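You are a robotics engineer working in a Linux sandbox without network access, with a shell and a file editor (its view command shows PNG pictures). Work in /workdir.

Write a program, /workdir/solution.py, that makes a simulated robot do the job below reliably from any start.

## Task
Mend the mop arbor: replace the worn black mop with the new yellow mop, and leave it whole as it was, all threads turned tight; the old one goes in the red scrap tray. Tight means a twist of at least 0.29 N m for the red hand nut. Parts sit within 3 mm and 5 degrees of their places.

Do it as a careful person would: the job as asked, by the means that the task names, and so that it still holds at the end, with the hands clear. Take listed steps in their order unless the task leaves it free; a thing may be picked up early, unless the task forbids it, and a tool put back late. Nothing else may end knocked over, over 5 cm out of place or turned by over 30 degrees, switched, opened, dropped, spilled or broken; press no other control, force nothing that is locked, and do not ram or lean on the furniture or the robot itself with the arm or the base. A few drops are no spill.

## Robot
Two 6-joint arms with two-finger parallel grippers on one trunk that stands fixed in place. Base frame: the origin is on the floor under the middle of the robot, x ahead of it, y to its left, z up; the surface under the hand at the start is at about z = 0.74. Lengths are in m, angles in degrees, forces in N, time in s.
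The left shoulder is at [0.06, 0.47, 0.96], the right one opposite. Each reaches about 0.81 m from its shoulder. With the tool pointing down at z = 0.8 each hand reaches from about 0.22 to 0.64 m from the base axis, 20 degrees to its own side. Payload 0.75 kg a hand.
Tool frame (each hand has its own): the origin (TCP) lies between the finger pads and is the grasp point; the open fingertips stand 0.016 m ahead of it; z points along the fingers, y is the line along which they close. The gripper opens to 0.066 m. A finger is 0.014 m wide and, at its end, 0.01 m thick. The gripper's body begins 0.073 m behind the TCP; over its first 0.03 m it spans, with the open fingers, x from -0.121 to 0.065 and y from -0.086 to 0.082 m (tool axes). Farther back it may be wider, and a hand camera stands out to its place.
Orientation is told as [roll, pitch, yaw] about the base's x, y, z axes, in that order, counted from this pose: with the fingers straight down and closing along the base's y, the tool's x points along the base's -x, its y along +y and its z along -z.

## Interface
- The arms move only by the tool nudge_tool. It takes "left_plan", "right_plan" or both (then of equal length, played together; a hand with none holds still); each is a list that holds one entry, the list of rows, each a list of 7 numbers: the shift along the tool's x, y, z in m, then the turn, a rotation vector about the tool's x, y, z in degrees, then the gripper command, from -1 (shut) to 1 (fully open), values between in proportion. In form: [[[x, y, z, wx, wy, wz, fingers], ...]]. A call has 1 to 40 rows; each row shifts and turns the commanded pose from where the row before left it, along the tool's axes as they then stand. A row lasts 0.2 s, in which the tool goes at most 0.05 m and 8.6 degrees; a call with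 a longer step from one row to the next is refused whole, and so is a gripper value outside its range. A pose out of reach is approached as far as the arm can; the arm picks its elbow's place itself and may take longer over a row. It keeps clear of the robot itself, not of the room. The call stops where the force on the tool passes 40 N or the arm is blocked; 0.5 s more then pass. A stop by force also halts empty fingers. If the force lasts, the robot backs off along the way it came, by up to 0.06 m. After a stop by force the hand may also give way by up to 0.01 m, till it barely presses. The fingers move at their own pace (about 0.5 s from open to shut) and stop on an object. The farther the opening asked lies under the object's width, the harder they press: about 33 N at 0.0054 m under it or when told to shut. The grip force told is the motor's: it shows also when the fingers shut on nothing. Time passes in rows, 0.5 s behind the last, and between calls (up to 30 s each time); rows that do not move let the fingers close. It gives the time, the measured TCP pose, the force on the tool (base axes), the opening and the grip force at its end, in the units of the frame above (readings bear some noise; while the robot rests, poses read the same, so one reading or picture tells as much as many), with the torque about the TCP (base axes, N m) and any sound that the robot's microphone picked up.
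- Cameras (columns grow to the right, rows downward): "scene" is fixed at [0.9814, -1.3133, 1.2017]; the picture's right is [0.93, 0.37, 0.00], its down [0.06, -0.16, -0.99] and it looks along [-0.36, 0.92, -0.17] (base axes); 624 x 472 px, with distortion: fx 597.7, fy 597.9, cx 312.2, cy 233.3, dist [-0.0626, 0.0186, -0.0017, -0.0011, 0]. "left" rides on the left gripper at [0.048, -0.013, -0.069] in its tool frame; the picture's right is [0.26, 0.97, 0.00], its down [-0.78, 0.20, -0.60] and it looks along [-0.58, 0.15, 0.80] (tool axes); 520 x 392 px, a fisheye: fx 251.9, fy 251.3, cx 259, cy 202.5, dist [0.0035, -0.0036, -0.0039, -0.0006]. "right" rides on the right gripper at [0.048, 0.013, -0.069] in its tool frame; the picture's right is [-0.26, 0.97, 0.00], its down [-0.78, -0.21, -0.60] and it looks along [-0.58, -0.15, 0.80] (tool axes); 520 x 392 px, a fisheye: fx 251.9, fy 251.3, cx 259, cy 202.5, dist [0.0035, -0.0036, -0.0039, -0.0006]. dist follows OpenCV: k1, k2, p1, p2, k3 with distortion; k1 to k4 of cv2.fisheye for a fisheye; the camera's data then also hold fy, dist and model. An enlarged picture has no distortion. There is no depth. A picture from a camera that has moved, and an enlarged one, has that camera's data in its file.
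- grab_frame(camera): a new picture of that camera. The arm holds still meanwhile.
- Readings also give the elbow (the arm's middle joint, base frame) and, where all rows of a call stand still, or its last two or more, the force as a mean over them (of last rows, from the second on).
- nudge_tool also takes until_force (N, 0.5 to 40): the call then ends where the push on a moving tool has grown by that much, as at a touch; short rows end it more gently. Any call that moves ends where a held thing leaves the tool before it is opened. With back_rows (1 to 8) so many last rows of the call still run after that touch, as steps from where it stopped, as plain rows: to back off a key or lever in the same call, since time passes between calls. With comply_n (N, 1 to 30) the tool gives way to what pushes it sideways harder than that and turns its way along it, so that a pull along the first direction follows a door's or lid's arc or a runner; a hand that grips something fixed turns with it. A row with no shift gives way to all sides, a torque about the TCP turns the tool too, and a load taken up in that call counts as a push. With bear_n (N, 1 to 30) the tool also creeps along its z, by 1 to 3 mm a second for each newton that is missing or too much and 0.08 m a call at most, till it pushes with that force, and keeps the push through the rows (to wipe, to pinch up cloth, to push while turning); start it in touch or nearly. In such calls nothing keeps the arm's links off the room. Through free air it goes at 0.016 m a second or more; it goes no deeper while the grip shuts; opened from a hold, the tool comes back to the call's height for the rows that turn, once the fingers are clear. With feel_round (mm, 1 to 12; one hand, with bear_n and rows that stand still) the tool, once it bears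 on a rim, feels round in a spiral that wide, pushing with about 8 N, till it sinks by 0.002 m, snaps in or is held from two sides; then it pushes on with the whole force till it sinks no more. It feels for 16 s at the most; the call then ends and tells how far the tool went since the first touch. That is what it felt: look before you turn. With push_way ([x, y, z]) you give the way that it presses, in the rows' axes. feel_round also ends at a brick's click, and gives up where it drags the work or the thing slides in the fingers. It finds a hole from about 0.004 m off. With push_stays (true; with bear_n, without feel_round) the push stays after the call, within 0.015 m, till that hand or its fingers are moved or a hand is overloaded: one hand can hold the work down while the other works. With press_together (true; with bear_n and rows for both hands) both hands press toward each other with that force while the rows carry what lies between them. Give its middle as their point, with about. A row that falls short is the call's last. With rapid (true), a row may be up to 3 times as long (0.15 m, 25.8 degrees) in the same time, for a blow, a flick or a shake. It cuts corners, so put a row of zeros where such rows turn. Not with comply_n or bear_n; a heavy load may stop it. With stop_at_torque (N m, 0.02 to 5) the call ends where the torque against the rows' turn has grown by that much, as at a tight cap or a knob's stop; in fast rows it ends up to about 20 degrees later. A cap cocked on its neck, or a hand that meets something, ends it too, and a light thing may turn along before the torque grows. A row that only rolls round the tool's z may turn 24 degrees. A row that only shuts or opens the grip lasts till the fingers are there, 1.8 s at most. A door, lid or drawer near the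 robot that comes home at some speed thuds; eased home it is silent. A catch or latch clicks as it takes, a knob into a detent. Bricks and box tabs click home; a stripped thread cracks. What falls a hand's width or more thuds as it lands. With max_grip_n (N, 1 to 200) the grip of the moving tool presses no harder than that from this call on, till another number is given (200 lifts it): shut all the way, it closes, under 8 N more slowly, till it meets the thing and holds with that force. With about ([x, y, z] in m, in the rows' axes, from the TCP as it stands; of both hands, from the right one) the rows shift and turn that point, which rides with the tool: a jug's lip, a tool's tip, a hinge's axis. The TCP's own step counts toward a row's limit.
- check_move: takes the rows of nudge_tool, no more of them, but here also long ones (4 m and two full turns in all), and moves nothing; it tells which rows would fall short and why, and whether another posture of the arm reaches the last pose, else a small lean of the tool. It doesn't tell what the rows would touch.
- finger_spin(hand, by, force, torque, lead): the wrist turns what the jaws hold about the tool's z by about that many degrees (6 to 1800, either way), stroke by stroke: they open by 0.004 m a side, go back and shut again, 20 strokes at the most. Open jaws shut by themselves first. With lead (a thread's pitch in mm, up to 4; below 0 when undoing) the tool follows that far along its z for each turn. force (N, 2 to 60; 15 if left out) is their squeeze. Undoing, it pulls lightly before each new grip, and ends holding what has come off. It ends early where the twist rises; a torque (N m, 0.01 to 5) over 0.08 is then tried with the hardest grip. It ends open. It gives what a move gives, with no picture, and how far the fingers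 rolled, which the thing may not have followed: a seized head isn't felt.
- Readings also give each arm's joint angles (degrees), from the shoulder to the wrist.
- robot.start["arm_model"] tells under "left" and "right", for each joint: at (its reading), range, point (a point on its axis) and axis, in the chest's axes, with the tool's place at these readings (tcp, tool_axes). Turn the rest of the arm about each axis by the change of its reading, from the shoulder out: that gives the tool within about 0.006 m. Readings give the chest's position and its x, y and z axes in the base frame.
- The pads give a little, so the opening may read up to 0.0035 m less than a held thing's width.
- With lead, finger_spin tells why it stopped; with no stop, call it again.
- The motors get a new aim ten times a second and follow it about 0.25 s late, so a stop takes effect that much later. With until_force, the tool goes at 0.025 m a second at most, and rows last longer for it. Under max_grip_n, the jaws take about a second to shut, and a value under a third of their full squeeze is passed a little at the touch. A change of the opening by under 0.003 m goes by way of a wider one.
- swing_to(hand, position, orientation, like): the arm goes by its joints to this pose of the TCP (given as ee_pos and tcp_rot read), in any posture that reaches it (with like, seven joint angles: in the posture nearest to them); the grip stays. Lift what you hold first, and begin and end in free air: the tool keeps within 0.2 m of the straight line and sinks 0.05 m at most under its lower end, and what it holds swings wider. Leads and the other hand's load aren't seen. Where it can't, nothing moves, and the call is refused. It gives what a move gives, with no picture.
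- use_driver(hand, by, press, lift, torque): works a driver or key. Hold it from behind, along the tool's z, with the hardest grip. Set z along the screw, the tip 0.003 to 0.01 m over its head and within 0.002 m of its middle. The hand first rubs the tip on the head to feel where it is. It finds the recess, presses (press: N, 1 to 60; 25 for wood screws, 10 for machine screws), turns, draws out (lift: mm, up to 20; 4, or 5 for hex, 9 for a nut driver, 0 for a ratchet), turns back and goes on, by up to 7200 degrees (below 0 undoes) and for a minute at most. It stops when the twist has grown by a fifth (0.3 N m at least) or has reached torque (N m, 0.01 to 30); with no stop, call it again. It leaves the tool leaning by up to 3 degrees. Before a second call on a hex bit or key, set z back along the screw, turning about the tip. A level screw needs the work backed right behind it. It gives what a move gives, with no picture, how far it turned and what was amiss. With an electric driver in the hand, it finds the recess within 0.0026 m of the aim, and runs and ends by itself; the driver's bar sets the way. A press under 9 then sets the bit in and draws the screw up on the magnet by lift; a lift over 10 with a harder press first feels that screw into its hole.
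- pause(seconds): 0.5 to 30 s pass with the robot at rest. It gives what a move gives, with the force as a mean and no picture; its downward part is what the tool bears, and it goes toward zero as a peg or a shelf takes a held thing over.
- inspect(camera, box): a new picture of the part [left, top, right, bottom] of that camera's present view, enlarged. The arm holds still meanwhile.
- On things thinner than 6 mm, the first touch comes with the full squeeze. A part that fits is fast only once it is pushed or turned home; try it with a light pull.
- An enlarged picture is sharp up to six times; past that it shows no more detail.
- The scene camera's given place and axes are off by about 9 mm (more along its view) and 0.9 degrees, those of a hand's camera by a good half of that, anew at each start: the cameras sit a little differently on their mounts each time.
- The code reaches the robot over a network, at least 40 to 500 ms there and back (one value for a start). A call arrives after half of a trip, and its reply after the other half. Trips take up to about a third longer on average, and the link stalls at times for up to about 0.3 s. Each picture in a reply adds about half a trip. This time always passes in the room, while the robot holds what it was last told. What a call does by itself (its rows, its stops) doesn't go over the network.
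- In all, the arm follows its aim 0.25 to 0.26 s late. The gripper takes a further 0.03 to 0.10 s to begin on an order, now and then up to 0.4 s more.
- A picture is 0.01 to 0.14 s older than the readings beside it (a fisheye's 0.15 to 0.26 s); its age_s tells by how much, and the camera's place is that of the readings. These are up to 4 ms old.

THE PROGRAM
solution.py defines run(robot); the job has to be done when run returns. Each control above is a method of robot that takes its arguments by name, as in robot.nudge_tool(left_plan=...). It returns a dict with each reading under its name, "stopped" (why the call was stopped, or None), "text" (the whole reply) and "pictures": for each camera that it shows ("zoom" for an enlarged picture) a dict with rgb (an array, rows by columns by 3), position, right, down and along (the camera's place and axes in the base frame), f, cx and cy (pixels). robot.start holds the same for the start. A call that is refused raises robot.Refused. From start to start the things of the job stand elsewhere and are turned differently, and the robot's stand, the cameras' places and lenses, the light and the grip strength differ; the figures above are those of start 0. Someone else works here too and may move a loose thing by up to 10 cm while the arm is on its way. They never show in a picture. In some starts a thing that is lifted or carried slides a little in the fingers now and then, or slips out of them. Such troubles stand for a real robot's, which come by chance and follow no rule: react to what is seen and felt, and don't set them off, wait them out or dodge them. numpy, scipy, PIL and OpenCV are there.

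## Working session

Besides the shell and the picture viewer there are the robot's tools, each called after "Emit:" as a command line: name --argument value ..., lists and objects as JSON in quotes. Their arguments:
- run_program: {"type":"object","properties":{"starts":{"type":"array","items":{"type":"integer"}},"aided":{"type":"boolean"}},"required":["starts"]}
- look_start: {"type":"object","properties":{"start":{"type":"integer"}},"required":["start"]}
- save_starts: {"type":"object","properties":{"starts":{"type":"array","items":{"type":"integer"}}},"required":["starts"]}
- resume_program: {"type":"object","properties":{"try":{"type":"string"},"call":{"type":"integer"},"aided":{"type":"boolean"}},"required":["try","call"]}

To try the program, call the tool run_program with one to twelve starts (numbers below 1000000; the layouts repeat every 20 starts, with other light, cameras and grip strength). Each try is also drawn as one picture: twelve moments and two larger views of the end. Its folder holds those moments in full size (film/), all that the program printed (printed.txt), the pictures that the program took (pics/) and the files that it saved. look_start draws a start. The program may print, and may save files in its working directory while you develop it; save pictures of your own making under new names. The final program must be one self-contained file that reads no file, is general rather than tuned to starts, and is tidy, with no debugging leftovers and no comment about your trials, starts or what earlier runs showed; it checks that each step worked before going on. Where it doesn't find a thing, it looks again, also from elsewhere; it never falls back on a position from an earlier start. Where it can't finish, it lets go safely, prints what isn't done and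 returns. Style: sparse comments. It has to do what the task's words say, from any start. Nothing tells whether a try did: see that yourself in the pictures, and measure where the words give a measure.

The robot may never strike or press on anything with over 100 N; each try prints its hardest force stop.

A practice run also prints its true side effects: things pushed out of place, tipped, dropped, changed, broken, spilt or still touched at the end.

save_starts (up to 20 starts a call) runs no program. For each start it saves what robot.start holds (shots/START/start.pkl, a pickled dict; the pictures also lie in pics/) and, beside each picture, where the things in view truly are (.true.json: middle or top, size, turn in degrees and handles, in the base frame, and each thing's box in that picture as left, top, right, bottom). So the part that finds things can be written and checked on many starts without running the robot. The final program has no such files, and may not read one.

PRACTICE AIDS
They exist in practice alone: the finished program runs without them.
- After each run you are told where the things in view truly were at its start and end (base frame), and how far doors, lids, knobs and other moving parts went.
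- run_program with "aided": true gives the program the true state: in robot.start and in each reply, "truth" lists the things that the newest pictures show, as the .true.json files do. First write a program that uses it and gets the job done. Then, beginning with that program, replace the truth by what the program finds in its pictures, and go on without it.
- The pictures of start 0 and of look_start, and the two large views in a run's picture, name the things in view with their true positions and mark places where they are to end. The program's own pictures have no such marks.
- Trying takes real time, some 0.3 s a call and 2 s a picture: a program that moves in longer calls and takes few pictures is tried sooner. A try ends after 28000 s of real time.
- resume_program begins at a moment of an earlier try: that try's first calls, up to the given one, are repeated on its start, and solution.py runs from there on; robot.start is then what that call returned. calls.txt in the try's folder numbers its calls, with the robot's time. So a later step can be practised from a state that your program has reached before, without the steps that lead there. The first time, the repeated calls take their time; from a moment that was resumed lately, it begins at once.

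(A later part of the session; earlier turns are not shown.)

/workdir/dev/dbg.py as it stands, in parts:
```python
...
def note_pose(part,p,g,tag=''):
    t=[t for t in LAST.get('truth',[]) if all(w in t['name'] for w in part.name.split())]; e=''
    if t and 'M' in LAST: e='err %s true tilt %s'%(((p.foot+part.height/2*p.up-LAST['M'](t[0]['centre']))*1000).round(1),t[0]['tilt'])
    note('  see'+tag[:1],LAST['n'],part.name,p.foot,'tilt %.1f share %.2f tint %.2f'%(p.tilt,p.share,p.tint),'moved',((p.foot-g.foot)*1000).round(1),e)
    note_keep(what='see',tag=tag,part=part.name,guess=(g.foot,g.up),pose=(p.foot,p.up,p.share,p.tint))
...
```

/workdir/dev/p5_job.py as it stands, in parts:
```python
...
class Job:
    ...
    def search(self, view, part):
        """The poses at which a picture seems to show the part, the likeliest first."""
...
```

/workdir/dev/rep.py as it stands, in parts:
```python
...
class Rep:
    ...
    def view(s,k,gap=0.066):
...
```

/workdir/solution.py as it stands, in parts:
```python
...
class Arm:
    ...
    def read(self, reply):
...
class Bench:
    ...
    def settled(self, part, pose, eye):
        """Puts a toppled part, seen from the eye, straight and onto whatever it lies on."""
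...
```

```bash
sed -n 850,1300p /workdir/solution.py
```

```text
        score = spread(balance, (inner / inner.sum() - outer / outer.sum()).astype(np.float32)) / 2
        if score.max() > best[0]:
            best = score.max(), grid[np.unravel_index(score.argmax(), score.shape)], yaw
    return best[1:] if best[0] > 0.45 else None


def clearance(points, pos, rot):
    """The least distance of the points from the open hand as it comes down; below zero where one is inside it."""
    points = points[norm(points[:, :2] - pos[:2]) < 0.3]
    lifts = (0.0, 0.05, 0.1) if angle(rot[:, 2], -Z) > 15 else (0.0,)
    local = np.vstack([(points - pos - lift * Z) @ rot for lift in lifts])
    beyond = np.maximum(HAND[:, :1] - local, local - HAND[:, 1:])
    return (norm(np.maximum(beyond, 0)) + np.minimum(beyond.max(-1), 0)).min(initial=1.0)


def overhang(rot):
    """How far the gripper's body and camera reach below the TCP."""
    return max(-rot[2] @ [x, y, box[1, 2]] for box in HAND[:3] for x in box[:, 0] for y in box[:, 1])


class Bench:
    """Where things were last seen, and where the table is free."""

    def __init__(self, views, table, axis, new):
        self.table, self.axis = table, axis
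        self.top = at(axis, table + SHAFT_TOP)
        self.places = {part: Pose(self.seat(part), Z) for part in STACK}
        self.places[YELLOW] = Pose(at(new, table), Z)
        self.tray = find_tray(views, table)
        self.grid = make_grid(*WORK_AREA, CELL)
        free, seen = bare_table(views, self.grid, table, self.under_parts())
        # Blank paper looks like table, so only areas that come near the arbor count.
        core = cv2.morphologyEx((free & seen).astype(np.uint8), cv2.MORPH_OPEN, np.ones((7, 7)))
        labels = cv2.connectedComponents(core)[1]
        near = norm(self.grid - axis) < 0.25
        self.bare = np.isin(labels, np.flatnonzero(np.bincount(labels[near & (core > 0)]) > 300))
        self.free = self.bare
        known = near | (norm(self.grid - new) < 0.1) | (self.beyond_tray(self.grid) < 0.04)
        self.standing = self.grid[::3, ::3][(~self.free & seen & ~known)[::3, ::3]]

    def seat(self, part):
        return at(self.axis, self.table + SEAT[part])

    def shaft(self, bottom, rings):
        return np.vstack([at(self.axis, z) + BORE * ring(Z, 8) for z in np.linspace(bottom, self.top[2], rings)])

    def off_axis(self, pose):
        return norm(pose.foot[:2] - self.axis)

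    def on_shaft(self, pose):
        return self.off_axis(pose) < 0.007 and pose.foot[2] < self.top[2]

    def beyond_tray(self, places):
        if self.tray is None:
            return np.full(places.shape[:-1], np.inf)
        middle, yaw = self.tray
        return abs((places - middle) @ turn(yaw * Z)[:2, :2]).max(-1) - TRAY_WIDTH / 2

    def under_parts(self):
        return np.any([norm(self.grid - pose.foot[:2]) < part.radius + 0.012
                       for part, pose in self.places.items() if not self.on_shaft(pose)], 0)

    def update_free(self, view, place):
        free, _ = bare_table([view], self.grid, self.table, self.under_parts())
        self.free = np.where(norm(self.grid - place) < 0.12, self.bare & free, self.free)

    def lookalikes(self, part):
        """The outlines of the larger things that have a small part's colour."""
        if part is COLLAR:
            return [outline(other, self.places[other])[::3] for other in (YELLOW, BROWN)]
        if self.tray is None:
            return []
        middle, yaw = self.tray
        corners = np.array(list(product((-0.5, 0.5), (-0.5, 0.5), (0, 1)))) * [TRAY_WIDTH, TRAY_WIDTH, TRAY_HEIGHT]
        return [at(middle, self.table) + corners @ turn(yaw * Z).T]

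    def accessible(self, pose):
        return norm(self.standing - pose.foot[:2]).min(initial=1.0) > 0.012

    def levels(self, part, place, reach=0.0):
        """The heights of the things on which a part could lie at a place, or within reach of it."""
        levels = [self.table + TRAY_FLOOR * (self.beyond_tray(place) < 0)]
        for other, pose in self.places.items():
            tops = [top for _, radius, _, top in other.solids if norm(pose.foot[:2] - place) < radius + reach]
            if tops and other != part:
                levels.append(pose.foot[2] + max(tops))
        if abs(self.beyond_tray(place)) < reach:
            levels.append(self.table + TRAY_HEIGHT)
        if norm(place - self.axis) < reach:
            levels.append(self.top[2])
        return np.array(levels)

    def bears(self, part, pose):
        """Whether a pose is neither in mid-air nor under the table."""
        lowest = outline(part, pose)[:, 2].min()
        return self.table - 0.015 < lowest < self.levels(part, pose.foot[:2], part.radius).max() + 0.015

    def settled(self, part, pose, eye):
        """Puts a toppled part, seen from the eye, straight and onto whatever it lies on."""
        middle, up = pose.foot + part.height / 2 * pose.up, pose.up
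        if pose.tilt > 160:
            up = -Z
        elif abs(pose.tilt - 90) < 15:
            up = unit(up * [1, 1, 0])
        pose = replace(pose, foot=middle - part.height / 2 * up, up=up)
        rise = min(self.levels(part, middle[:2]) - outline(part, pose)[:, 2].min(), key=abs)
        if abs(rise) < 0.02:
            pose.foot = pose.foot + (middle - eye) * rise / (middle - eye)[2]
        return pose

    def obstacles(self, without):
        """Points on everything that the hand could meet."""
        points = [self.shaft(self.table, 12)]
        points += [outline(part, pose) for part, pose in self.places.items() if part != without]
        tray = self.grid[abs(self.beyond_tray(self.grid) + 0.003) < 0.0015][::2]
        stand = np.c_[np.full(60, STAND_EDGE[0]), np.linspace(WORK_AREA[0][1], WORK_AREA[1][1], 60)]
        for places, z in ((tray, self.table + TRAY_HEIGHT), (stand, STAND_EDGE[1]),
                          (self.standing, self.table + 0.02), (self.standing, self.table + 0.11)):
            points.append(np.c_[places, np.full(len(places), z)])
        return np.vstack(points)

    def spots(self, parts, arm):
        """Shares out free places with as much room between them as there is; parts that tumble get the nearest."""
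        free = cv2.distanceTransform(np.pad(self.free, 1).astype(np.uint8), cv2.DIST_L2, 5)[1:-1, 1:-1] * CELL
        places, free = self.grid[::3, ::3].reshape(-1, 2), free[::3, ::3].ravel()
        away, reach = norm(places - self.axis), norm(places - arm.shoulder[:2])
        free = np.min([free, away - 0.13, self.beyond_tray(places)] + [
            norm(places - pose.foot[:2]) - part.radius for part, pose in self.places.items() if part not in parts], 0)
        free[(reach < 0.24) | (reach > 0.54) | (places[:, 0] < STAND_EDGE[0] + 0.09)] = 0
        obstacles = self.obstacles(None)

        @lru_cache(None)
        def open_to_hand(index):
            pos = at(places[index], self.table + TIP)
            return any(clearance(obstacles, pos, hand_axes(arm.yaw_at(pos) + roll)) > 0.014 for roll in ROLLS)

        widest = sorted(parts, key=lambda part: (-part.radius, part is not WHITE))
        tumbling = sorted(widest, key=lambda part: part not in TUMBLING)
        plans = chain(product([tumbling], (0.025, 0.018, 0.012)), product([widest], (0.018, 0.012, 0.006)))
        for order, margin in plans:
            room, spots = free, {}
            for part in order:
                fitting = np.flatnonzero(room > max(part.radius, 0.045) + margin)
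                index = next(filter(open_to_hand, fitting[np.argsort(away[fitting])]), None)
                if index is not None:
                    spots[part] = places[index]
                    room = np.minimum(room, norm(places - places[index]) - part.radius)
            if len(spots) == len(parts):
                break
        return spots


def grip_place(part, pose, rot):
    """Where the TCP stands with the fingertips just over the part's shoulder, or round a part that lies on its rim."""
    foot, up, level = pose.foot, pose.up, part.grip_level
    if pose.upturned:
        foot, up, level = foot + part.height * up, -up, 0.002
    elif pose.toppled:
        return foot + part.waist * up - rot @ (PAD - 0.002 * Z)
    depth = max((PAD - corner) @ rot.T @ up for corner in FINGER[:2])
    return foot + (level + depth) * up - rot @ (PAD - part.aside * Y)


def upright_lean(up):
    """The hand's lean at which an axis, given in the tool's axes, points straight up."""
    return np.degrees(np.arctan2(-up[0], -up[2]))


class Job:
    def __init__(self, robot):
        self.robot = robot
        self.arm, self.other = Arm(robot, "left"), Arm(robot, "right")
        self.other_home = self.other.joints
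        self.opening = FULL_GAP
        self.mount = np.zeros(6)
        self.white = None
        self.bench = None
        self.high = TABLE + SHAFT_TOP + 0.06
        self.part = self.held = None
        self.fallen = set()

    # Looking

    def look(self):
        self.arm.rest()
        reply = self.robot.grab_frame(camera=self.arm.side)
        view = View(reply["pictures"][self.arm.side], self.arm)
        view.place(self.arm, self.arm.offsets, self.mount)
        view.mask()
        view.white = table_colour(view) if self.white is None else self.white
        return view

    def look_from(self, place, z, roll=0.0, lean=0.0):
        """Looks from over a place, or from as near to it as the arm gets."""
        arm = self.arm
        way = np.asarray(place)[:2] - arm.shoulder[:2]
        rot = hand_axes(arm.yaw_at(place) + roll, lean)
        for reach in np.arange(max(norm(way), 0.25), 0.2, -0.02):
            pos = at(arm.shoulder[:2] + reach * unit(way), z)
            if arm.reaches(pos + at(0.01 * unit(way), 0), rot):
                self.travel(pos, rot)
                return self.look()
        raise Trouble("a place to look from is out of reach")

    def lookouts(self):
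        for place in ((0.38, 0.32), (0.40, 0.12), (0.36, 0.55), (0.52, 0.25), (0.28, 0.2)):
            yield self.look_from(place, 1.05, 0, -15)

    def see(self, view, part, guess, aside, rise, tilt):
        """The part's pose in a picture, sought round the guess."""
        bench, hidden = self.bench, []
        if bench.on_shaft(guess) and part is not NUT and guess.foot[2] + part.height < bench.top[2] - 0.003:
            hidden = [bench.shaft(guess.foot[2] + part.height, 2)]
        if self.held is None and bench.on_shaft(guess) and guess.foot[2] < bench.top[2] - 0.008:
            guess, tilt = Pose(guess.foot, Z), 2
        view.mask(3, hidden)
        pose = locate(view, part, guess, aside, rise, tilt)
        if part is NUT and bench.on_shaft(pose) and self.held is None:
            # The nut's ring is too small to tell its distance, but its line of sight crosses the shaft.
            sight = pose.foot + part.height * Z - view.pos
            sight = sight / sight[2]
            pose.foot = pose.foot + sight * ((bench.axis - pose.foot[:2]) @ sight[:2]) / (sight[:2] @ sight[:2] + 0.02)
        return pose

    def see_lying(self, view, part, guess, aside=0.015, rise=0.015, tilt=180):
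        """The same for a small part that may have landed any way up."""
        view.mask(3, self.bench.lookalikes(part))
        pose = locate_by_colour(view, part, guess, aside, rise, tilt)
        if part is COLLAR and pose.upturned:
            pose = replace(pose, foot=pose.foot + part.height * pose.up, up=-pose.up)
        pose = self.bench.settled(part, pose, view.pos)
        return pose

    def survey(self, attempt):
        """Looks round, calibrates the arm and its camera on the arbor and the new mop, and maps the table."""
        views, seen = [], {}
        for view in self.lookouts():
            views.append(view)
            for part, foot in ((NUT, TABLE + SEAT[NUT]), (YELLOW, TABLE)):
                place = spot(view, part, foot)
                if place is not None:
                    seen[part] = place
            if len(views) >= 3 and len(seen) == 2:
                break
        else:
            raise Trouble("the arbor and the new mop were not both found")
        arbor, new, swing = seen[NUT], seen[YELLOW], 12 * attempt
        views += [self.look_from(new, 1.0, swing, -10), self.look_from((arbor + new) / 2, 1.03, 50 + swing)]
        views += [self.look_from(arbor, z, roll + swing, lean) for z, roll, lean in ARBOR_VIEWS]
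        self.arm.offsets, self.mount, table, axis, new = calibrate(self.arm, views)
        self.arm.read(self.arm.reply)
        self.white = np.median([view.white for view in views[:5]], 0)
        self.bench = Bench(views, table, axis, new)
        self.high = table + SHAFT_TOP + 0.06

    def examine(self, part, guess, aside=0.01, rise=0.006, tilt=6):
        """Looks at the guessed pose from just over it. Gives the part's pose, or None."""
        rot = self.grip_axes(part, guess)
        if rot is None:
            view = self.look_from(guess.foot, self.high)
        else:
            self.travel(grip_place(part, guess, rot) + 0.05 * Z, rot)
            view = self.look()
        pose = self.see(view, part, guess, aside, rise, tilt)
        if pose.share < 0.6 or not pose.good:
            wider = self.see(view, part, guess, 0.02, 0.015, 25)
            pose = wider if wider.good and wider.share > pose.share + 0.1 else pose
        if pose.share < 0.7 and part not in TUMBLING and not part.aside and not self.bench.on_shaft(guess):
            under = self.see(view, part.underside, guess, 0.02, 0.015, 25)
            pose = replace(under, on_hub=True) if under.good and under.share > pose.share + 0.15 else pose
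        return pose if pose.good and self.bench.bears(part, pose) else None

    def examine_sidelong(self, part, guess):
        """Looks at a small part from the side, which shows what way up it lies. Gives its pose, or None."""
        arm = self.arm
        for roll in (0, 80, -80, 130, -130):
            yaw = arm.yaw_at(guess.foot) + roll
            pos, rot = at(guess.foot - 0.15 * turn(Z * np.radians(yaw)) @ X, self.high), hand_axes(yaw, 15)
            if norm((pos - arm.shoulder)[:2]) > 0.22 and arm.reaches(pos, rot):
                self.travel(pos, rot)
                pose = self.see_lying(self.look(), part, guess)
                if pose.good and pose.toppled:
                    view = self.look_from(pose.foot, self.high - 0.02, 0, -15)
                    above = self.see_lying(view, part, pose, 0.008, 0.008, 10)
                    return above if above.good else pose
                if pose.good or pose.tint < 0.2:
                    return pose if pose.good else None
        return None

    def search(self, view, part):
        """The poses at which a picture seems to show the part, the likeliest first."""
        bench = self.bench
        cloth = bench.levels(part, bench.axis + [0.05, 0]).max()

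        def guesses(seek):
            return ([guess for guess in seek(view, part, bench.table) if bench.accessible(guess)]
                    + [guess for guess in seek(view, part, cloth) if bench.off_axis(guess) < 0.09])

        view.mask()
        shapes = [part] if part in TUMBLING else [part, part.underside]
        poses = [self.see(view, shape, guess, 0.012, 0.015, 25) for guess in guesses(candidates) for shape in shapes]
        if part in TUMBLING:
            view.mask(3, bench.lookalikes(part))
            poses += [self.see_lying(view, part, guess) for guess in guesses(patches)]
        for z in np.arange(bench.seat(part)[2], bench.top[2] + 0.01, 0.02):
            poses.append(self.see(view, part, Pose(at(bench.axis, z), Z), 0.012, 0.015, 25))
        return sorted((pose for pose in poses if pose.good and bench.bears(part, pose)), key=lambda pose: -pose.share)

    def find(self, part):
        """Brings the open hand over the part and gives its pose."""
        bench = self.bench
        last = bench.places[part]
        near = (self.look_from(last.foot, 1.0, roll, -15) for roll in (0, 100, -100))
        elsewhere = (guess for view in chain(near, self.lookouts()) for guess in self.search(view, part)[:2])
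        for guess in chain([last], elsewhere):
            pose = None
            if part in TUMBLING and not bench.on_shaft(guess) and (part in self.fallen or guess is not last):
                pose = self.examine_sidelong(part, guess)
            if pose is not None and pose.toppled:
                self.fallen.add(part)
            elif pose is not None or not guess.toppled:
                pose = self.examine(part, pose or guess)
            if pose is not None:
                if not pose.toppled:
                    self.fallen.discard(part)
                bench.places[part] = pose
                return pose
        raise Trouble(f"the {part.name} was not found")

    def find_tray(self):
        bench = self.bench
        near = [] if bench.tray is None else [bench.tray[0]]
        for view in chain((self.look_from(place, 1.0) for place in near), self.lookouts()):
            tray = find_tray([view], bench.table)
            if tray is not None:
                bench.tray = tray
                return
        raise Trouble("the scrap tray was not found")

    # Moving

    def aloft(self, place, rot):
        """The hand's axes at the safe height over a place: those given, or with less lean. None if out of reach."""
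        lean = angle(rot[:, 2], -Z)
        for limit in (lean, 28, 15, 0):
            eased = turn(unit(np.cross(Z, rot[:, 2])) * np.radians(max(0, lean - limit))) @ rot
            if self.arm.reaches(at(place, max(place[2], self.high)), eased):
                return eased
        return None

    def approachable(self, pos, rot):
        return self.arm.reaches(pos, rot) and self.arm.reaches(pos + 0.1 * Z, rot) and self.aloft(pos, rot) is not None

    def climb(self, pos, rot):
        """Goes straight up or down; the lean changes only well above the table."""
        arm = self.arm
        level = self.bench.table + 0.12 if self.bench else TABLE
        if angle(rot[:, 2], arm.rot[:, 2]) > 8 and (pos[2] - level) * (arm.pos[2] - level) < 0:
            arm.move(at(pos, level), rot if pos[2] < level else None, 0.02)
        arm.move(pos, rot, 0.02)

    def rise(self):
        arm = self.arm
        if arm.pos[2] < self.high - 0.015:
            rot = self.aloft(arm.pos, arm.rot)
            self.climb(at(arm.pos, self.high), arm.rot if rot is None else rot)

    def travel(self, pos, rot):
        """Goes to a pose, by way of the safe height unless it is nearly there."""
        arm = self.arm
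        if norm((pos - arm.pos)[:2]) > 0.02 or norm(turn_of(rot @ arm.rot.T)) > 0.2:
            over, eased = at(pos, max(pos[2], self.high)), self.aloft(pos, rot)
            if eased is None:
                raise OutOfReach("a pose is out of reach")
            self.rise()
            rolls = np.array([arm.roll_at(arm.pos, arm.rot), arm.roll_at(over, eased)])
            try:
                if abs(rolls[1] - rolls[0] + arm.yaw_at(over) - arm.yaw_at(arm.pos)) > 150:
                    raise OutOfReach("the wrist has to go the long way round")
                arm.move(over, eased, 0.03)
            except OutOfReach:
                between = at(arm.shoulder[:2] + 0.38 * unit((arm.pos + pos - 2 * arm.shoulder)[:2]), self.high)
                arm.move(between, hand_axes(arm.yaw_at(between) + rolls.mean()), 0.03)
                arm.move(over, eased, 0.03)
        if norm(pos - arm.pos) > 0.01 or norm(turn_of(rot @ arm.rot.T)) > 0.04:
            self.climb(pos, rot)

    def grip_axes(self, part, pose):
        """The way of holding the hand that keeps it clearest of everything else, or None."""
        arm, bench = self.arm, self.bench
        natural = arm.yaw_at(pose.foot)
        if bench.on_shaft(pose):
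            return hand_axes(natural, BLACK_LEAN if part is BLACK else 0)
        obstacles = bench.obstacles(part)
        obstacles = obstacles[obstacles[:, 2] > outline(part, pose)[:, 2].min() + 0.002]
        options = []
        for roll, lean in product(range(-150, 151, 10), GRIP_LEANS):
            rot = hand_axes(natural + roll, lean)
            pos, up = grip_place(part, pose, rot), rot.T @ pose.up
            along, across = upright_lean(up), abs(np.degrees(np.arcsin(up[1])))
            if pose.toppled:
                cost = max(0, abs(along - np.clip(along, *LEAN_RANGE)) - 15) / 8
                cost += abs(lean) / 100 + max(0, across - 5) / 2
            else:
                cost = abs(along - BLACK_LEAN * (part is BLACK)) / 15 + max(0, across - 3) / 3
                cost += 2 * (along < SHAFT_LEAN_RANGE[0] + 4) + 50 * (abs(along) > 33)
            if pos[2] - overhang(rot) > bench.table + 0.004 and across < 25:
                room = clearance(obstacles, pos, rot)
                options.append((cost + abs(roll) / 100 + 400 * max(0, 0.012 - room), room, pos, rot))
        for _, room, pos, rot in sorted(options, key=lambda option: option[0]):
            if room > -0.004 and self.approachable(pos, rot):
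                return rot
        return None

    def held_pose(self):
        return Pose(self.arm.pos + self.arm.rot @ self.held.foot, self.arm.rot @ self.held.up)

    def hold(self, part, pose):
        """Notes how the part lies in the fingers, which centre it between them."""
        arm = self.arm
        self.part = part
        foot = arm.rot.T @ (pose.foot - arm.pos) * [1, 0, 1] - part.aside * Y
        self.held = Pose(foot, unit(arm.rot.T @ pose.up * [1, 0, 1]))

    def gripping(self):
        return self.held is not None and -0.005 < self.arm.gap - self.part.grip_width < 0.003

    def check_grip(self):
        if not self.gripping():
            raise Trouble(f"the {self.part.name} has slipped")

    def check_held(self):
        """Measures anew how the part lies in the fingers, and gives its pose."""
        arm, part = self.arm, self.part
        view = self.look()
        self.check_grip()
        if abs(self.held_lean()) > 40:
            return self.held_pose()
        pose = self.see(view, part, self.held_pose(), 0.006, 0.005, 8)
        if pose.share < 0.6 or not pose.good:
            wider = self.see(view, part, self.held_pose(), 0.012, 0.01, 35)
            pose = wider if wider.good and wider.share > pose.share + 0.1 else pose
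        if not pose.good:
            raise Trouble(f"the {part.name} is not seen in the fingers")
        self.held = Pose(arm.rot.T @ (pose.foot - arm.pos), unit(arm.rot.T @ pose.up * [1, 0, 1]))
        return pose

    def held_lean(self):
        return upright_lean(self.held.up)

    def level_axes(self, place, roll=0.0, more=0.0):
```

```bash
sed -n 1300,1770p /workdir/solution.py
```

```text
    def level_axes(self, place, roll=0.0, more=0.0):
        """The hand's axes over a place at which the held part is level, or leans by so much more."""
        return hand_axes(self.arm.yaw_at(place) + roll, np.clip(self.held_lean(), *LEAN_RANGE) + more)

    def tool_place(self, foot, rot):
        return foot - rot @ self.held.foot

    def release(self):
        arm, bench = self.arm, self.bench
        if self.held is not None:
            pose = self.held_pose()
            if not self.gripping():
                level = bench.levels(self.part, pose.foot[:2]).max()
                pose.foot[2] = min(pose.foot[2], level + self.part.height * pose.toppled)
            if not self.gripping() or pose.tilt > 15:
                self.fallen.add(self.part)
            bench.places[self.part] = pose
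        self.part = self.held = None
        arm.grip(self.opening)
        if arm.gap < self.opening - 0.004:
            arm.rest(4)

    def open_to(self, opening):
        if opening != self.opening:
            self.opening = opening
            self.release()

    def close_on(self, part, pose):
        arm = self.arm
        arm.grip(0, max_grip_n=60)
        self.hold(part, pose)
        if not self.gripping():
            arm.rest(4)
        if not self.gripping():
            raise Trouble(f"the fingers did not close on the {part.name}")

    def reach_for(self, part, pose, rot):
        """Lowers the open fingers round the part, and makes sure by sight that it is between them."""
        arm = self.arm
        self.travel(grip_place(part, pose, rot) + 0.05 * Z, rot)
        if part.aside:
            self.open_to(min(FULL_GAP, part.grip_width + 0.007))
        if pose.toppled:
            arm.glide(grip_place(part, pose, rot), rot)
            arm.settle(grip_place(part, pose, rot), rot, within=0.0015, tries=3)
            return pose
        for attempt in range(3):
            if part.aside:
                arm.glide(grip_place(part, pose, rot) + 0.013 * Z, rot)
                arm.settle(grip_place(part, pose, rot) + 0.011 * Z, rot, tries=4)
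            arm.glide(grip_place(part, pose, rot), rot)
            if attempt > 0 and not part.aside:
                arm.settle(grip_place(part, pose, rot), rot, within=0.002, tries=2)
            pose = self.see(self.look(), part, pose, 0.007, 0.004, 5)
            if not pose.good:
                raise Trouble(f"the {part.name} is not where it was")
            miss = grip_place(part, pose, arm.rot) - arm.pos
            along, across = abs(miss @ np.c_[np.cross(rot[:, 1], Z), rot[:, 1]])
            if along < 0.0025 and across < 0.0035 and miss[2] > -0.0018:
                return pose
            arm.move(arm.pos + 0.012 * Z, rot, 0.006)
        raise Trouble(f"the fingers did not get round the {part.name}")

    def slide(self, height):
        """Slides the held part's foot along the shaft to that height; where it sticks, eases and twists it."""
        arm, bench = self.arm, self.bench
        way = np.sign(height - self.held_pose().foot[2])
        rot, stride, stuck = hand_axes(arm.yaw_at(bench.axis) + arm.wrist, self.held_lean()), 0.006, 0
        while (height - self.held_pose().foot[2]) * way > 0.0015:
            foot = self.held_pose().foot
            step = way * min(stride, abs(height - foot[2]) + 0.001)
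            aim = at((foot[:2] + 2 * bench.axis) / 3, foot[2] + step)
            arm.move(self.tool_place(aim, rot), rot, 0.004, free_below=13)
            gone = (self.held_pose().foot[2] - foot[2]) * way
            self.check_grip()
            if way < 0 and self.held_pose().foot[2] < height + 0.003:
                return
            if gone > abs(step) / 3:
                stride = 0.012
                continue
            stuck, stride = stuck + 1, 0.008
            if stuck > 5:
                raise Trouble(f"the {self.part.name} sticks on the shaft")
            if stuck > 1:
                arm.press(arm.pos - way * 0.002 * Z, rot)
                self.check_held()
                rot = hand_axes(arm.yaw_at(bench.axis) + arm.wrist + 10 * (-1) ** stuck, self.held_lean())

    def take(self, part, pose):
        """Grips the part and lifts it clear."""
        arm, bench = self.arm, self.bench
        if part is NUT and bench.on_shaft(pose):
            self.unscrew(pose)
        else:
            rot = self.grip_axes(part, pose)
            if rot is None:
                raise Trouble(f"the hand cannot get at the {part.name}")
            pose = self.reach_for(part, pose, rot)
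            self.close_on(part, pose)
        if bench.on_shaft(pose):
            self.slide(bench.top[2] + 0.004)
            arm.move(arm.pos + 0.022 * Z, None, 0.012)
            return
        under = BROWN.radius + part.radius + 0.012 - bench.off_axis(pose)
        if under > 0 and pose.foot[2] < bench.seat(BROWN)[2]:
            arm.move(arm.pos + 0.006 * Z, rot, 0.004)
            arm.move(arm.pos + at(under * unit(pose.foot[:2] - bench.axis), 0), rot, 0.006)
        arm.move(arm.pos + 0.025 * Z, rot, 0.008)
        under = STAND_EDGE[0] + part.radius + 0.02 - self.held_pose().foot[0]
        if under > 0.002:
            arm.move(arm.pos + 0.012 * Z, rot, 0.008)
            arm.move(arm.pos + under * X, rot, 0.01)
        self.check_held()

    def resting_place(self, place, rot):
        """Where the TCP stands when the held part touches down at a place, or the hand is as low as it may go."""
        points = outline(self.part, Pose(rot @ self.held.foot, rot @ self.held.up))
        pos = place - at(points.mean(0), points[:, 2].min())
        return at(pos, max(pos[2], self.bench.table + overhang(rot) + 0.006))

    def set_down(self, place):
        """Lowers the held part, as upright as the hand can hold it, till it bears on the place, and lets go."""
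        arm = self.arm
        obstacles, options = self.bench.obstacles(self.part), []
        askew = not -30 < self.held_lean() < 40
        leans = -np.sign(self.held_lean()) * np.arange(0, 31, 6) if askew else (0, 5, 10, 15)
        for more, roll in product(leans, ROLLS):
            rot = self.level_axes(place, roll, more)
            pos = self.resting_place(place, rot)
            if self.approachable(pos, rot):
                cramped = max(0, 0.016 - clearance(obstacles, pos, rot))
                options.append((abs(roll) / 100 + abs(more) / (8 if askew else 1) + 400 * cramped, roll, more))
        if not options:
            raise Trouble(f"the place for the {self.part.name} is out of reach")
        _, roll, more = min(options)
        rot = self.level_axes(place, roll, more)
        self.travel(self.resting_place(place, rot) + 0.05 * Z, rot)
        with suppress(Trouble):
            self.check_held()
        self.check_grip()
        rot = self.level_axes(place, roll, more)
        pos = self.resting_place(place, rot)
        arm.glide(pos + 0.005 * Z, rot)
        arm.press(pos - 0.001 * Z, rot)
        self.release()

    def shaft_axes(self):
        if not SHAFT_LEAN_RANGE[0] < self.held_lean() < SHAFT_LEAN_RANGE[1]:
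            raise Trouble(f"the {self.part.name} needs a straighter grip")
        return self.level_axes(self.bench.axis)

    def put_on_shaft(self):
        """Threads the held part onto the shaft and lowers it as far as the hand can follow."""
        arm, bench, part = self.arm, self.bench, self.part
        rot = self.shaft_axes()
        self.travel(self.tool_place(bench.top + 0.028 * Z, rot), rot)
        self.check_held()
        for shift in (0 * X, 0 * X, X, -X, Y, -Y):
            rot, aim = self.shaft_axes(), bench.top + 0.0015 * shift
            arm.glide(self.tool_place(aim + 0.007 * Z, rot), rot)
            arm.settle(self.tool_place(aim + 0.005 * Z, rot), rot, self.held.foot, 0.001, 0.003, 4)
            arm.press(self.tool_place(aim - 0.007 * Z, rot), rot)
            pose = self.check_held()
            if pose.foot[2] < bench.top[2] - 0.003 and bench.off_axis(pose) < 0.003 and pose.tilt < 7:
                break
            arm.move(arm.pos + 0.024 * Z, rot, 0.006)
            self.check_held()
        else:
            raise Trouble(f"the {part.name} does not go onto the shaft")
        self.slide(self.lowest())
        self.release()
        bench.places[part] = Pose(bench.seat(part) + THREAD_LENGTH * (part is NUT) * Z, Z)

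    def lowest(self):
        """How far down the shaft the held part can be taken before it seats or the palm meets the shaft."""
        lean = np.radians(abs(self.held_lean()))
        depth = (self.held.foot[2] + PALM - 0.006) / np.cos(lean) - 0.01 * np.tan(lean)
        return max(self.bench.seat(self.part)[2] + THREAD_LENGTH * (self.part is NUT), self.bench.top[2] - depth)

    def let_go(self):
        """After a mishap: puts down whatever is still held, and raises the open hand."""
        for _ in range(3):
            with suppress(Trouble):
                if self.gripping() and self.bench.on_shaft(self.held_pose()):
                    self.slide(self.lowest())
                elif self.gripping():
                    self.set_down(self.tray_middle() if self.part is BLACK else self.spot_for(self.part))
                break
        for _ in range(3):
            with suppress(Trouble):
                self.release()
                self.rise()
                self.open_to(FULL_GAP)
                return

    # The other hand, which helps to turn a part over

    def make_room(self):
        """Takes the other hand out of the way."""
        other = self.other
        with suppress(Trouble):
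            other.move(at(other.shoulder[:2] + [0.27, 0.17], 1.08), hand_axes(30), 0.035)
        self.other_home = other.joints

    def find_other_hand(self, pos, rot):
        """Brings the other hand to a pose under the camera. Gives how far it truly is from where it is read."""
        other, way = self.other, rot[:, 2]
        self.travel(pos + 0.065 * Z - 0.01 * way, hand_axes(other.yaw_at(pos)))
        other.move(pos, rot)
        other.settle(pos, rot, within=0.002, tries=3)
        views = []
        for gap in (0, FULL_GAP):
            other.grip(gap)
            other.rest(2)
            views.append(self.look())
        shut, opened = (view.smooth.max(2) + 10 for view in views)
        sights = fingertips(views[1], opened / shut, other.pos, other.rot, other.gap)
        error = views[1].pos + midway(sights, other.gap * other.rot[:, 1]) - other.pos - other.rot @ FINGER_CORNER
        if norm(error) > 0.035:
            raise Trouble("the other hand is not seen where it should be")
        return error

    def pass_over(self, edge, rot, error):
        """Holds the part's rim out to the other hand, which takes it."""
        arm, other, part, way = self.arm, self.other, self.part, rot[:, 2]
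        foot = edge + error + (TIP + part.solids[1][1] + max(0.004, part.radius - 0.055)) * way - part.waist * Z
        for height in (0.02, 0.0):
            axes = hand_axes(other.yaw_at(edge), self.held_lean())
            self.travel(self.tool_place(foot + height * Z, axes), axes)
            self.check_held()
        arm.settle(self.tool_place(foot, axes), axes, self.held.foot, 0.0015, 0.001)
        other.grip(0.04)
        for back in (0.045, 0.0):
            other.move(edge - back * way, rot, 0.015)
            other.settle(edge - back * way, rot, within=0.0015, height=0.001, tries=5)
        self.check_grip()
        other.grip(0)
        other.rest(2)
        if other.gap < 0.001:
            raise Trouble(f"the other hand did not close on the {part.name}")
        pose = self.held_pose()
        self.release()
        arm.move(arm.pos + 0.012 * Z, None, 0.004)
        arm.move(arm.pos + (part.radius + 0.01) * Z, None, 0.02)
        self.open_to(FULL_GAP)
        return pose

    def take_back(self, part, pose):
        """Takes the part out of the other hand."""
        rot = hand_axes(self.other.yaw_at(pose.foot))
        for _ in range(3):
            with suppress(Trouble):
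                self.travel(grip_place(part, pose, rot) + 0.05 * Z, rot)
                seen = self.see(self.look(), part, pose, 0.012, 0.008, 15)
                self.close_on(part, self.reach_for(part, seen if seen.good else pose, rot))
                return
            self.release()
        raise Trouble(f"the {part.name} was not handed back")

    def turn_over(self, before, after, pose):
        """Fetches the part; the other hand takes it by the rim, rolls it over and hands it back."""
        other, bench = self.other, self.bench
        yaw = other.yaw_at(bench.axis)
        level, edge = hand_axes(yaw, 90), at(bench.axis, bench.table + HANDOVER_HEIGHT)
        rolled = {roll: level @ turn(np.radians(roll) * Z) for roll in (165, 90, 0, -90)}
        waiting = edge - 0.22 * level[:, 2]
        other.swing(other.inverse(waiting, rolled[90], np.radians([yaw, 0, 40, 0, -50, 90])))
        try:
            other.move(waiting, rolled[165])
            error = self.find_other_hand(edge, rolled[165])
            other.move(waiting, rolled[165])
            other.move(waiting, rolled[90])
            pose = self.examine(before, pose)
            if pose is None:
                raise Trouble(f"the {before.name} is not where it was")
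            self.take(before, pose)
            pose = self.pass_over(edge, rolled[90], error)
            for roll in (0, -90):
                other.move(edge, rolled[roll])
            other.settle(edge, rolled[-90], within=0.002, tries=3)
            self.take_back(after, Pose(pose.foot + (before.waist - after.waist) * Z, Z))
        finally:
            other.grip(0.04)
            other.rest(2)
            other.move(waiting)
            other.move(waiting, rolled[0])
            with suppress(Trouble):
                other.swing(self.other_home)
        self.check_held()

    # The nut's thread

    def grip_nut(self, height, roll):
        """Rolls the open hand back and grips the nut on the shaft."""
        arm = self.arm
        self.release()
        pose, rot = Pose(at(self.bench.axis, height), Z), hand_axes(arm.yaw_at(self.bench.axis) + roll)
        arm.roll(arm.wrist - roll)
        arm.settle(grip_place(NUT, pose, rot), rot, within=0.0013, tries=4)
        self.close_on(NUT, pose)

    def unscrew(self, pose):
        arm, seat = self.arm, self.bench.seat(NUT)[2]
        height = max(self.reach_for(NUT, pose, self.grip_axes(NUT, pose)).foot[2], seat)
        for stroke in range(10):
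            self.grip_nut(height, -150)
            if height < seat + THREAD_LENGTH - 0.001 or stroke > 0:
                arm.roll(arm.wrist - 150, PITCH)
                height = min(height + PITCH * 300 / 360, seat + THREAD_LENGTH)
            if height > seat + THREAD_LENGTH - 0.0015:
                self.hold(NUT, Pose(at(self.bench.axis, height), Z))
                before = arm.pos
                arm.press(before + 0.007 * Z)
                if arm.pos[2] - before[2] > 0.0025:
                    return
        raise Trouble("the nut does not come off")

    def screw_down(self, pose):
        """Turns the nut down, then tightens it by the wrist's twist less its friction."""
        arm, seat = self.arm, self.bench.seat(NUT)[2]
        height = max(self.reach_for(NUT, pose, self.grip_axes(NUT, pose)).foot[2], seat)
        frictions = []
        for stroke in range(10):
            self.grip_nut(height, 150)
            if stroke == 0:
                arm.press(arm.pos - 0.0015 * Z)
            try:
                arm.roll(300, PITCH, 12 if height > seat + 0.003 else 6, stop_at_torque=0.25)
            except Stopped as stop:
                if "torque" in str(stop):
                    break
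                raise
            frictions.append(arm.twist)
            height = max(height - PITCH * 300 / 360, seat)
        else:
            raise Trouble("the nut does not take the thread")
        pose = self.check_held()
        if pose.foot[2] > seat + 0.003:
            arm.roll(arm.wrist - 150, PITCH)
            raise Trouble("the nut binds before it is down")
        friction = np.clip(np.median(frictions), 0.05, 0.25) if frictions else 0.17
        for _ in range(30):
            if arm.twist - friction > TIGHTENING:
                return
            if arm.wrist < -160:
                self.grip_nut(seat, 0)
            arm.roll(2)
        raise Trouble("the nut does not get tight")

    # The job

    def retry(self, action, times=6):
        stops = 0
        for attempt in range(times):
            try:
                if action(attempt) is not False:
                    return
            except Trouble as trouble:
                self.let_go()
                stops += isinstance(trouble, Stopped)
                if attempt == times - 1 or stops == 4:
                    raise
        raise Trouble("a part does not stay where it is put")

    def spot_for(self, part):
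        """A place for the part that leaves room for those still to come off."""
        bench = self.bench
        stacked = {other for other, pose in bench.places.items() if bench.on_shaft(pose)}
        waiting = [other for other in PARKED if other is not part and {other, BLACK} <= stacked]
        for parts in ([part] + waiting, [part]):
            spots = bench.spots(parts, self.arm)
            if part in spots:
                return at(spots[part], bench.table)
        if part is BLUE and WHITE not in stacked:
            return bench.places[WHITE].foot + WHITE.height * Z
        if part not in stacked and bench.off_axis(bench.places[part]) > BROWN.radius + part.radius:
            return at(bench.places[part].foot, bench.table)
        raise Trouble(f"there is no room for the {part.name}")

    def choose_spot(self, part):
        place = self.spot_for(part)
        for _ in range(3):
            self.bench.update_free(self.look_from(place, 0.99, 0, -15), place[:2])
            before, place = place, self.spot_for(part)
            if norm(place - before) < 0.04:
                break
        return place

    def bring(self, part, choose, deliver, arrived, aim=None):
        """Chooses a place, fetches the part and delivers it, again and again till it is seen to have arrived."""
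        def step(_):
            nonlocal aim
            if aim is not None and arrived(self.find(part), aim):
                return True
            aim = choose()
            pose = self.find(part)
            if pose.on_hub:
                self.turn_over(part.underside, part, pose)
            else:
                self.take(part, pose)
            deliver(aim)
            return False

        self.retry(step, 12)

    def park(self, part):
        def arrived(pose, place):
            return norm(pose.foot - place) < 0.03 and pose.foot[2] < place[2] + 0.009 and pose.tilt < 15

        self.bring(part, lambda: self.choose_spot(part), self.set_down, arrived)

    def tray_middle(self):
        if self.held is None:
            self.find_tray()
        return at(self.bench.tray[0], self.bench.table + TRAY_FLOOR)

    def scrap(self, aim=None):
        def arrived(pose, floor):
            if pose.foot[2] > floor[2] + 0.01 or pose.tilt > 8:
                return False
            self.find_tray()
            return self.bench.beyond_tray(pose.foot[:2]) < 0.01 - BLACK.radius

        self.bring(BLACK, self.tray_middle, self.set_down, arrived, aim)

    def fit(self, part, aim=None):
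        def arrived(pose, seat):
            over = pose.foot[2] - seat[2] - THREAD_LENGTH * (part is NUT)
            return self.bench.off_axis(pose) < 0.004 and over < 0.0035 and pose.tilt < 7

        self.bring(part, lambda: self.bench.seat(part), lambda _: self.put_on_shaft(), arrived, aim)
        if part is not NUT:
            self.bench.places[part] = Pose(self.bench.seat(part), Z)

    def fasten(self, attempt):
        seat = self.bench.seat(NUT)
        if attempt > 0:
            self.fit(NUT, seat)
        self.screw_down(self.bench.places[NUT])
        self.release()
        self.bench.places[NUT] = Pose(seat, Z)
        pose = self.find(NUT)
        if not self.bench.on_shaft(pose) or pose.foot[2] > seat[2] + 0.003:
            raise Trouble("the nut is not down on the collar")

    def steps(self):
        yield "look the bench over", lambda: self.retry(self.survey, 3)
        for part in PARKED:
            yield f"take off the {part.name}", lambda part=part: self.park(part)
        yield "put the black mop in the scrap tray", self.scrap
        for part in (YELLOW,) + PARKED[::-1]:
            yield f"put on the {part.name}", lambda part=part: self.fit(part)
        yield "tighten the nut", lambda: self.retry(self.fasten, 4)
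        yield "see that the black mop is still in the tray", lambda: self.scrap(self.bench.places[BLACK].foot)


def run(robot):
    job = Job(robot)
    job.make_room()
    steps = list(job.steps())
    for index, (_, step) in enumerate(steps):
        try:
            step()
        except Trouble as trouble:
            job.let_go()
            print(f"Stopped: {trouble}. Not done: {'; '.join(name for name, _ in steps[index:])}.")
            return
    job.let_go()
    print("The yellow mop is on, the nut is tight and the black mop is in the scrap tray.")
```

```bash
cd /workdir/dev && grep -n -A3 "pose = self.bench.settled(part, pose, view.pos)" p5_job.py; cat final.py; python3 -m pyflakes /workdir/solution.py 2>&1 | head; python3 - <<'E'
import ast,re,collections
src=open('/workdir/solution.py').read()
t=ast.parse(src)
names=set()
for n in ast.walk(t):
    if isinstance(n,(ast.FunctionDef,ast.ClassDef)): names.add(n.name)
for n in t.body:
    if isinstance(n,ast.Assign):
        for x in ast.walk(n.targets[0]):
            if isinstance(x,ast.Name): names.add(x.id)
    if isinstance(n,(ast.Import,ast.ImportFrom)):
        for a in n.names: names.add(a.asname or a.name)
for n in sorted(names):
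    c=len(re.findall(r'\b'+re.escape(n)+r'\b',src))
    if c<2: print('unused',n)
attrs=set(re.findall(r'self\.(\w+)',src))
for a in sorted(attrs):
    c=len(re.findall(r'\.'+re.escape(a)+r'\b',src))
    if c<2: print('attr once',a)
print([l for l in src.splitlines() if re.search(r'open\(|truth|pickle|print\(|time\.',l)])
E
```

```text
81:        pose = self.bench.settled(part, pose, view.pos)
82-        note_pose(part, pose, guess, 'colour')
83-        return pose
84-
import re
src=''.join(open(f'/workdir/dev/{n}.py').read().rstrip('\n')+'\n\n\n' for n in ['p0_head','p1_arm','p2_view','p3_cal','p4_map','p5_job']).rstrip('\n')+'\n'
lines=[l for l in src.split('\n') if not re.match(r'\s*(note\w*\(|if TEST)',l)]
src='\n'.join(lines).replace('def step(attempt):','def step(_):')
assert 'note' not in src.replace('Notes',''), [l for l in lines if 'note' in l]
open('/workdir/solution.py','w').write(src)
compile(src,'s','exec')
print(len(lines),'lines; long:',[i+1 for i,l in enumerate(lines) if len(l)>120])
python3.13: No module named pyflakes
unused __eq__
unused __hash__
attr once choose_spot
attr once examine_sidelong
attr once fasten
attr once find_other_hand
attr once line
attr once park
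attr once pass_over
attr once prepare
attr once put_on_shaft
attr once screw_down
attr once search
attr once survey
attr once take_back
attr once turn_over
attr once unscrew
['            print(f"Stopped: {trouble}. Not done: {\'; \'.join(name for name, _ in steps[index:])}.")', '    print("The yellow mop is on, the nut is tight and the black mop is in the scrap tray.")']
```

```bash
cd /workdir/dev && python3 - <<'E'
s=open('p5_job.py').read()
old="""        pose = self.bench.settled(part, pose, view.pos)
        note_pose(part, pose, guess, 'colour')
        return pose
"""
new="""        note_pose(part, pose, guess, 'colour')
        return self.bench.settled(part, pose, view.pos)
"""
assert old in s
open('p5_job.py','w').write(s.replace(old,new))
E
python3 final.py; cp /workdir/solution.py final_v5.py; mkdir -p v5; cp p*.py v5/; md5sum /workdir/solution.py
```

```text
1768 lines; long: []
8f5d4a312971b87dc9024c9d80c7006c  /workdir/solution.py
```

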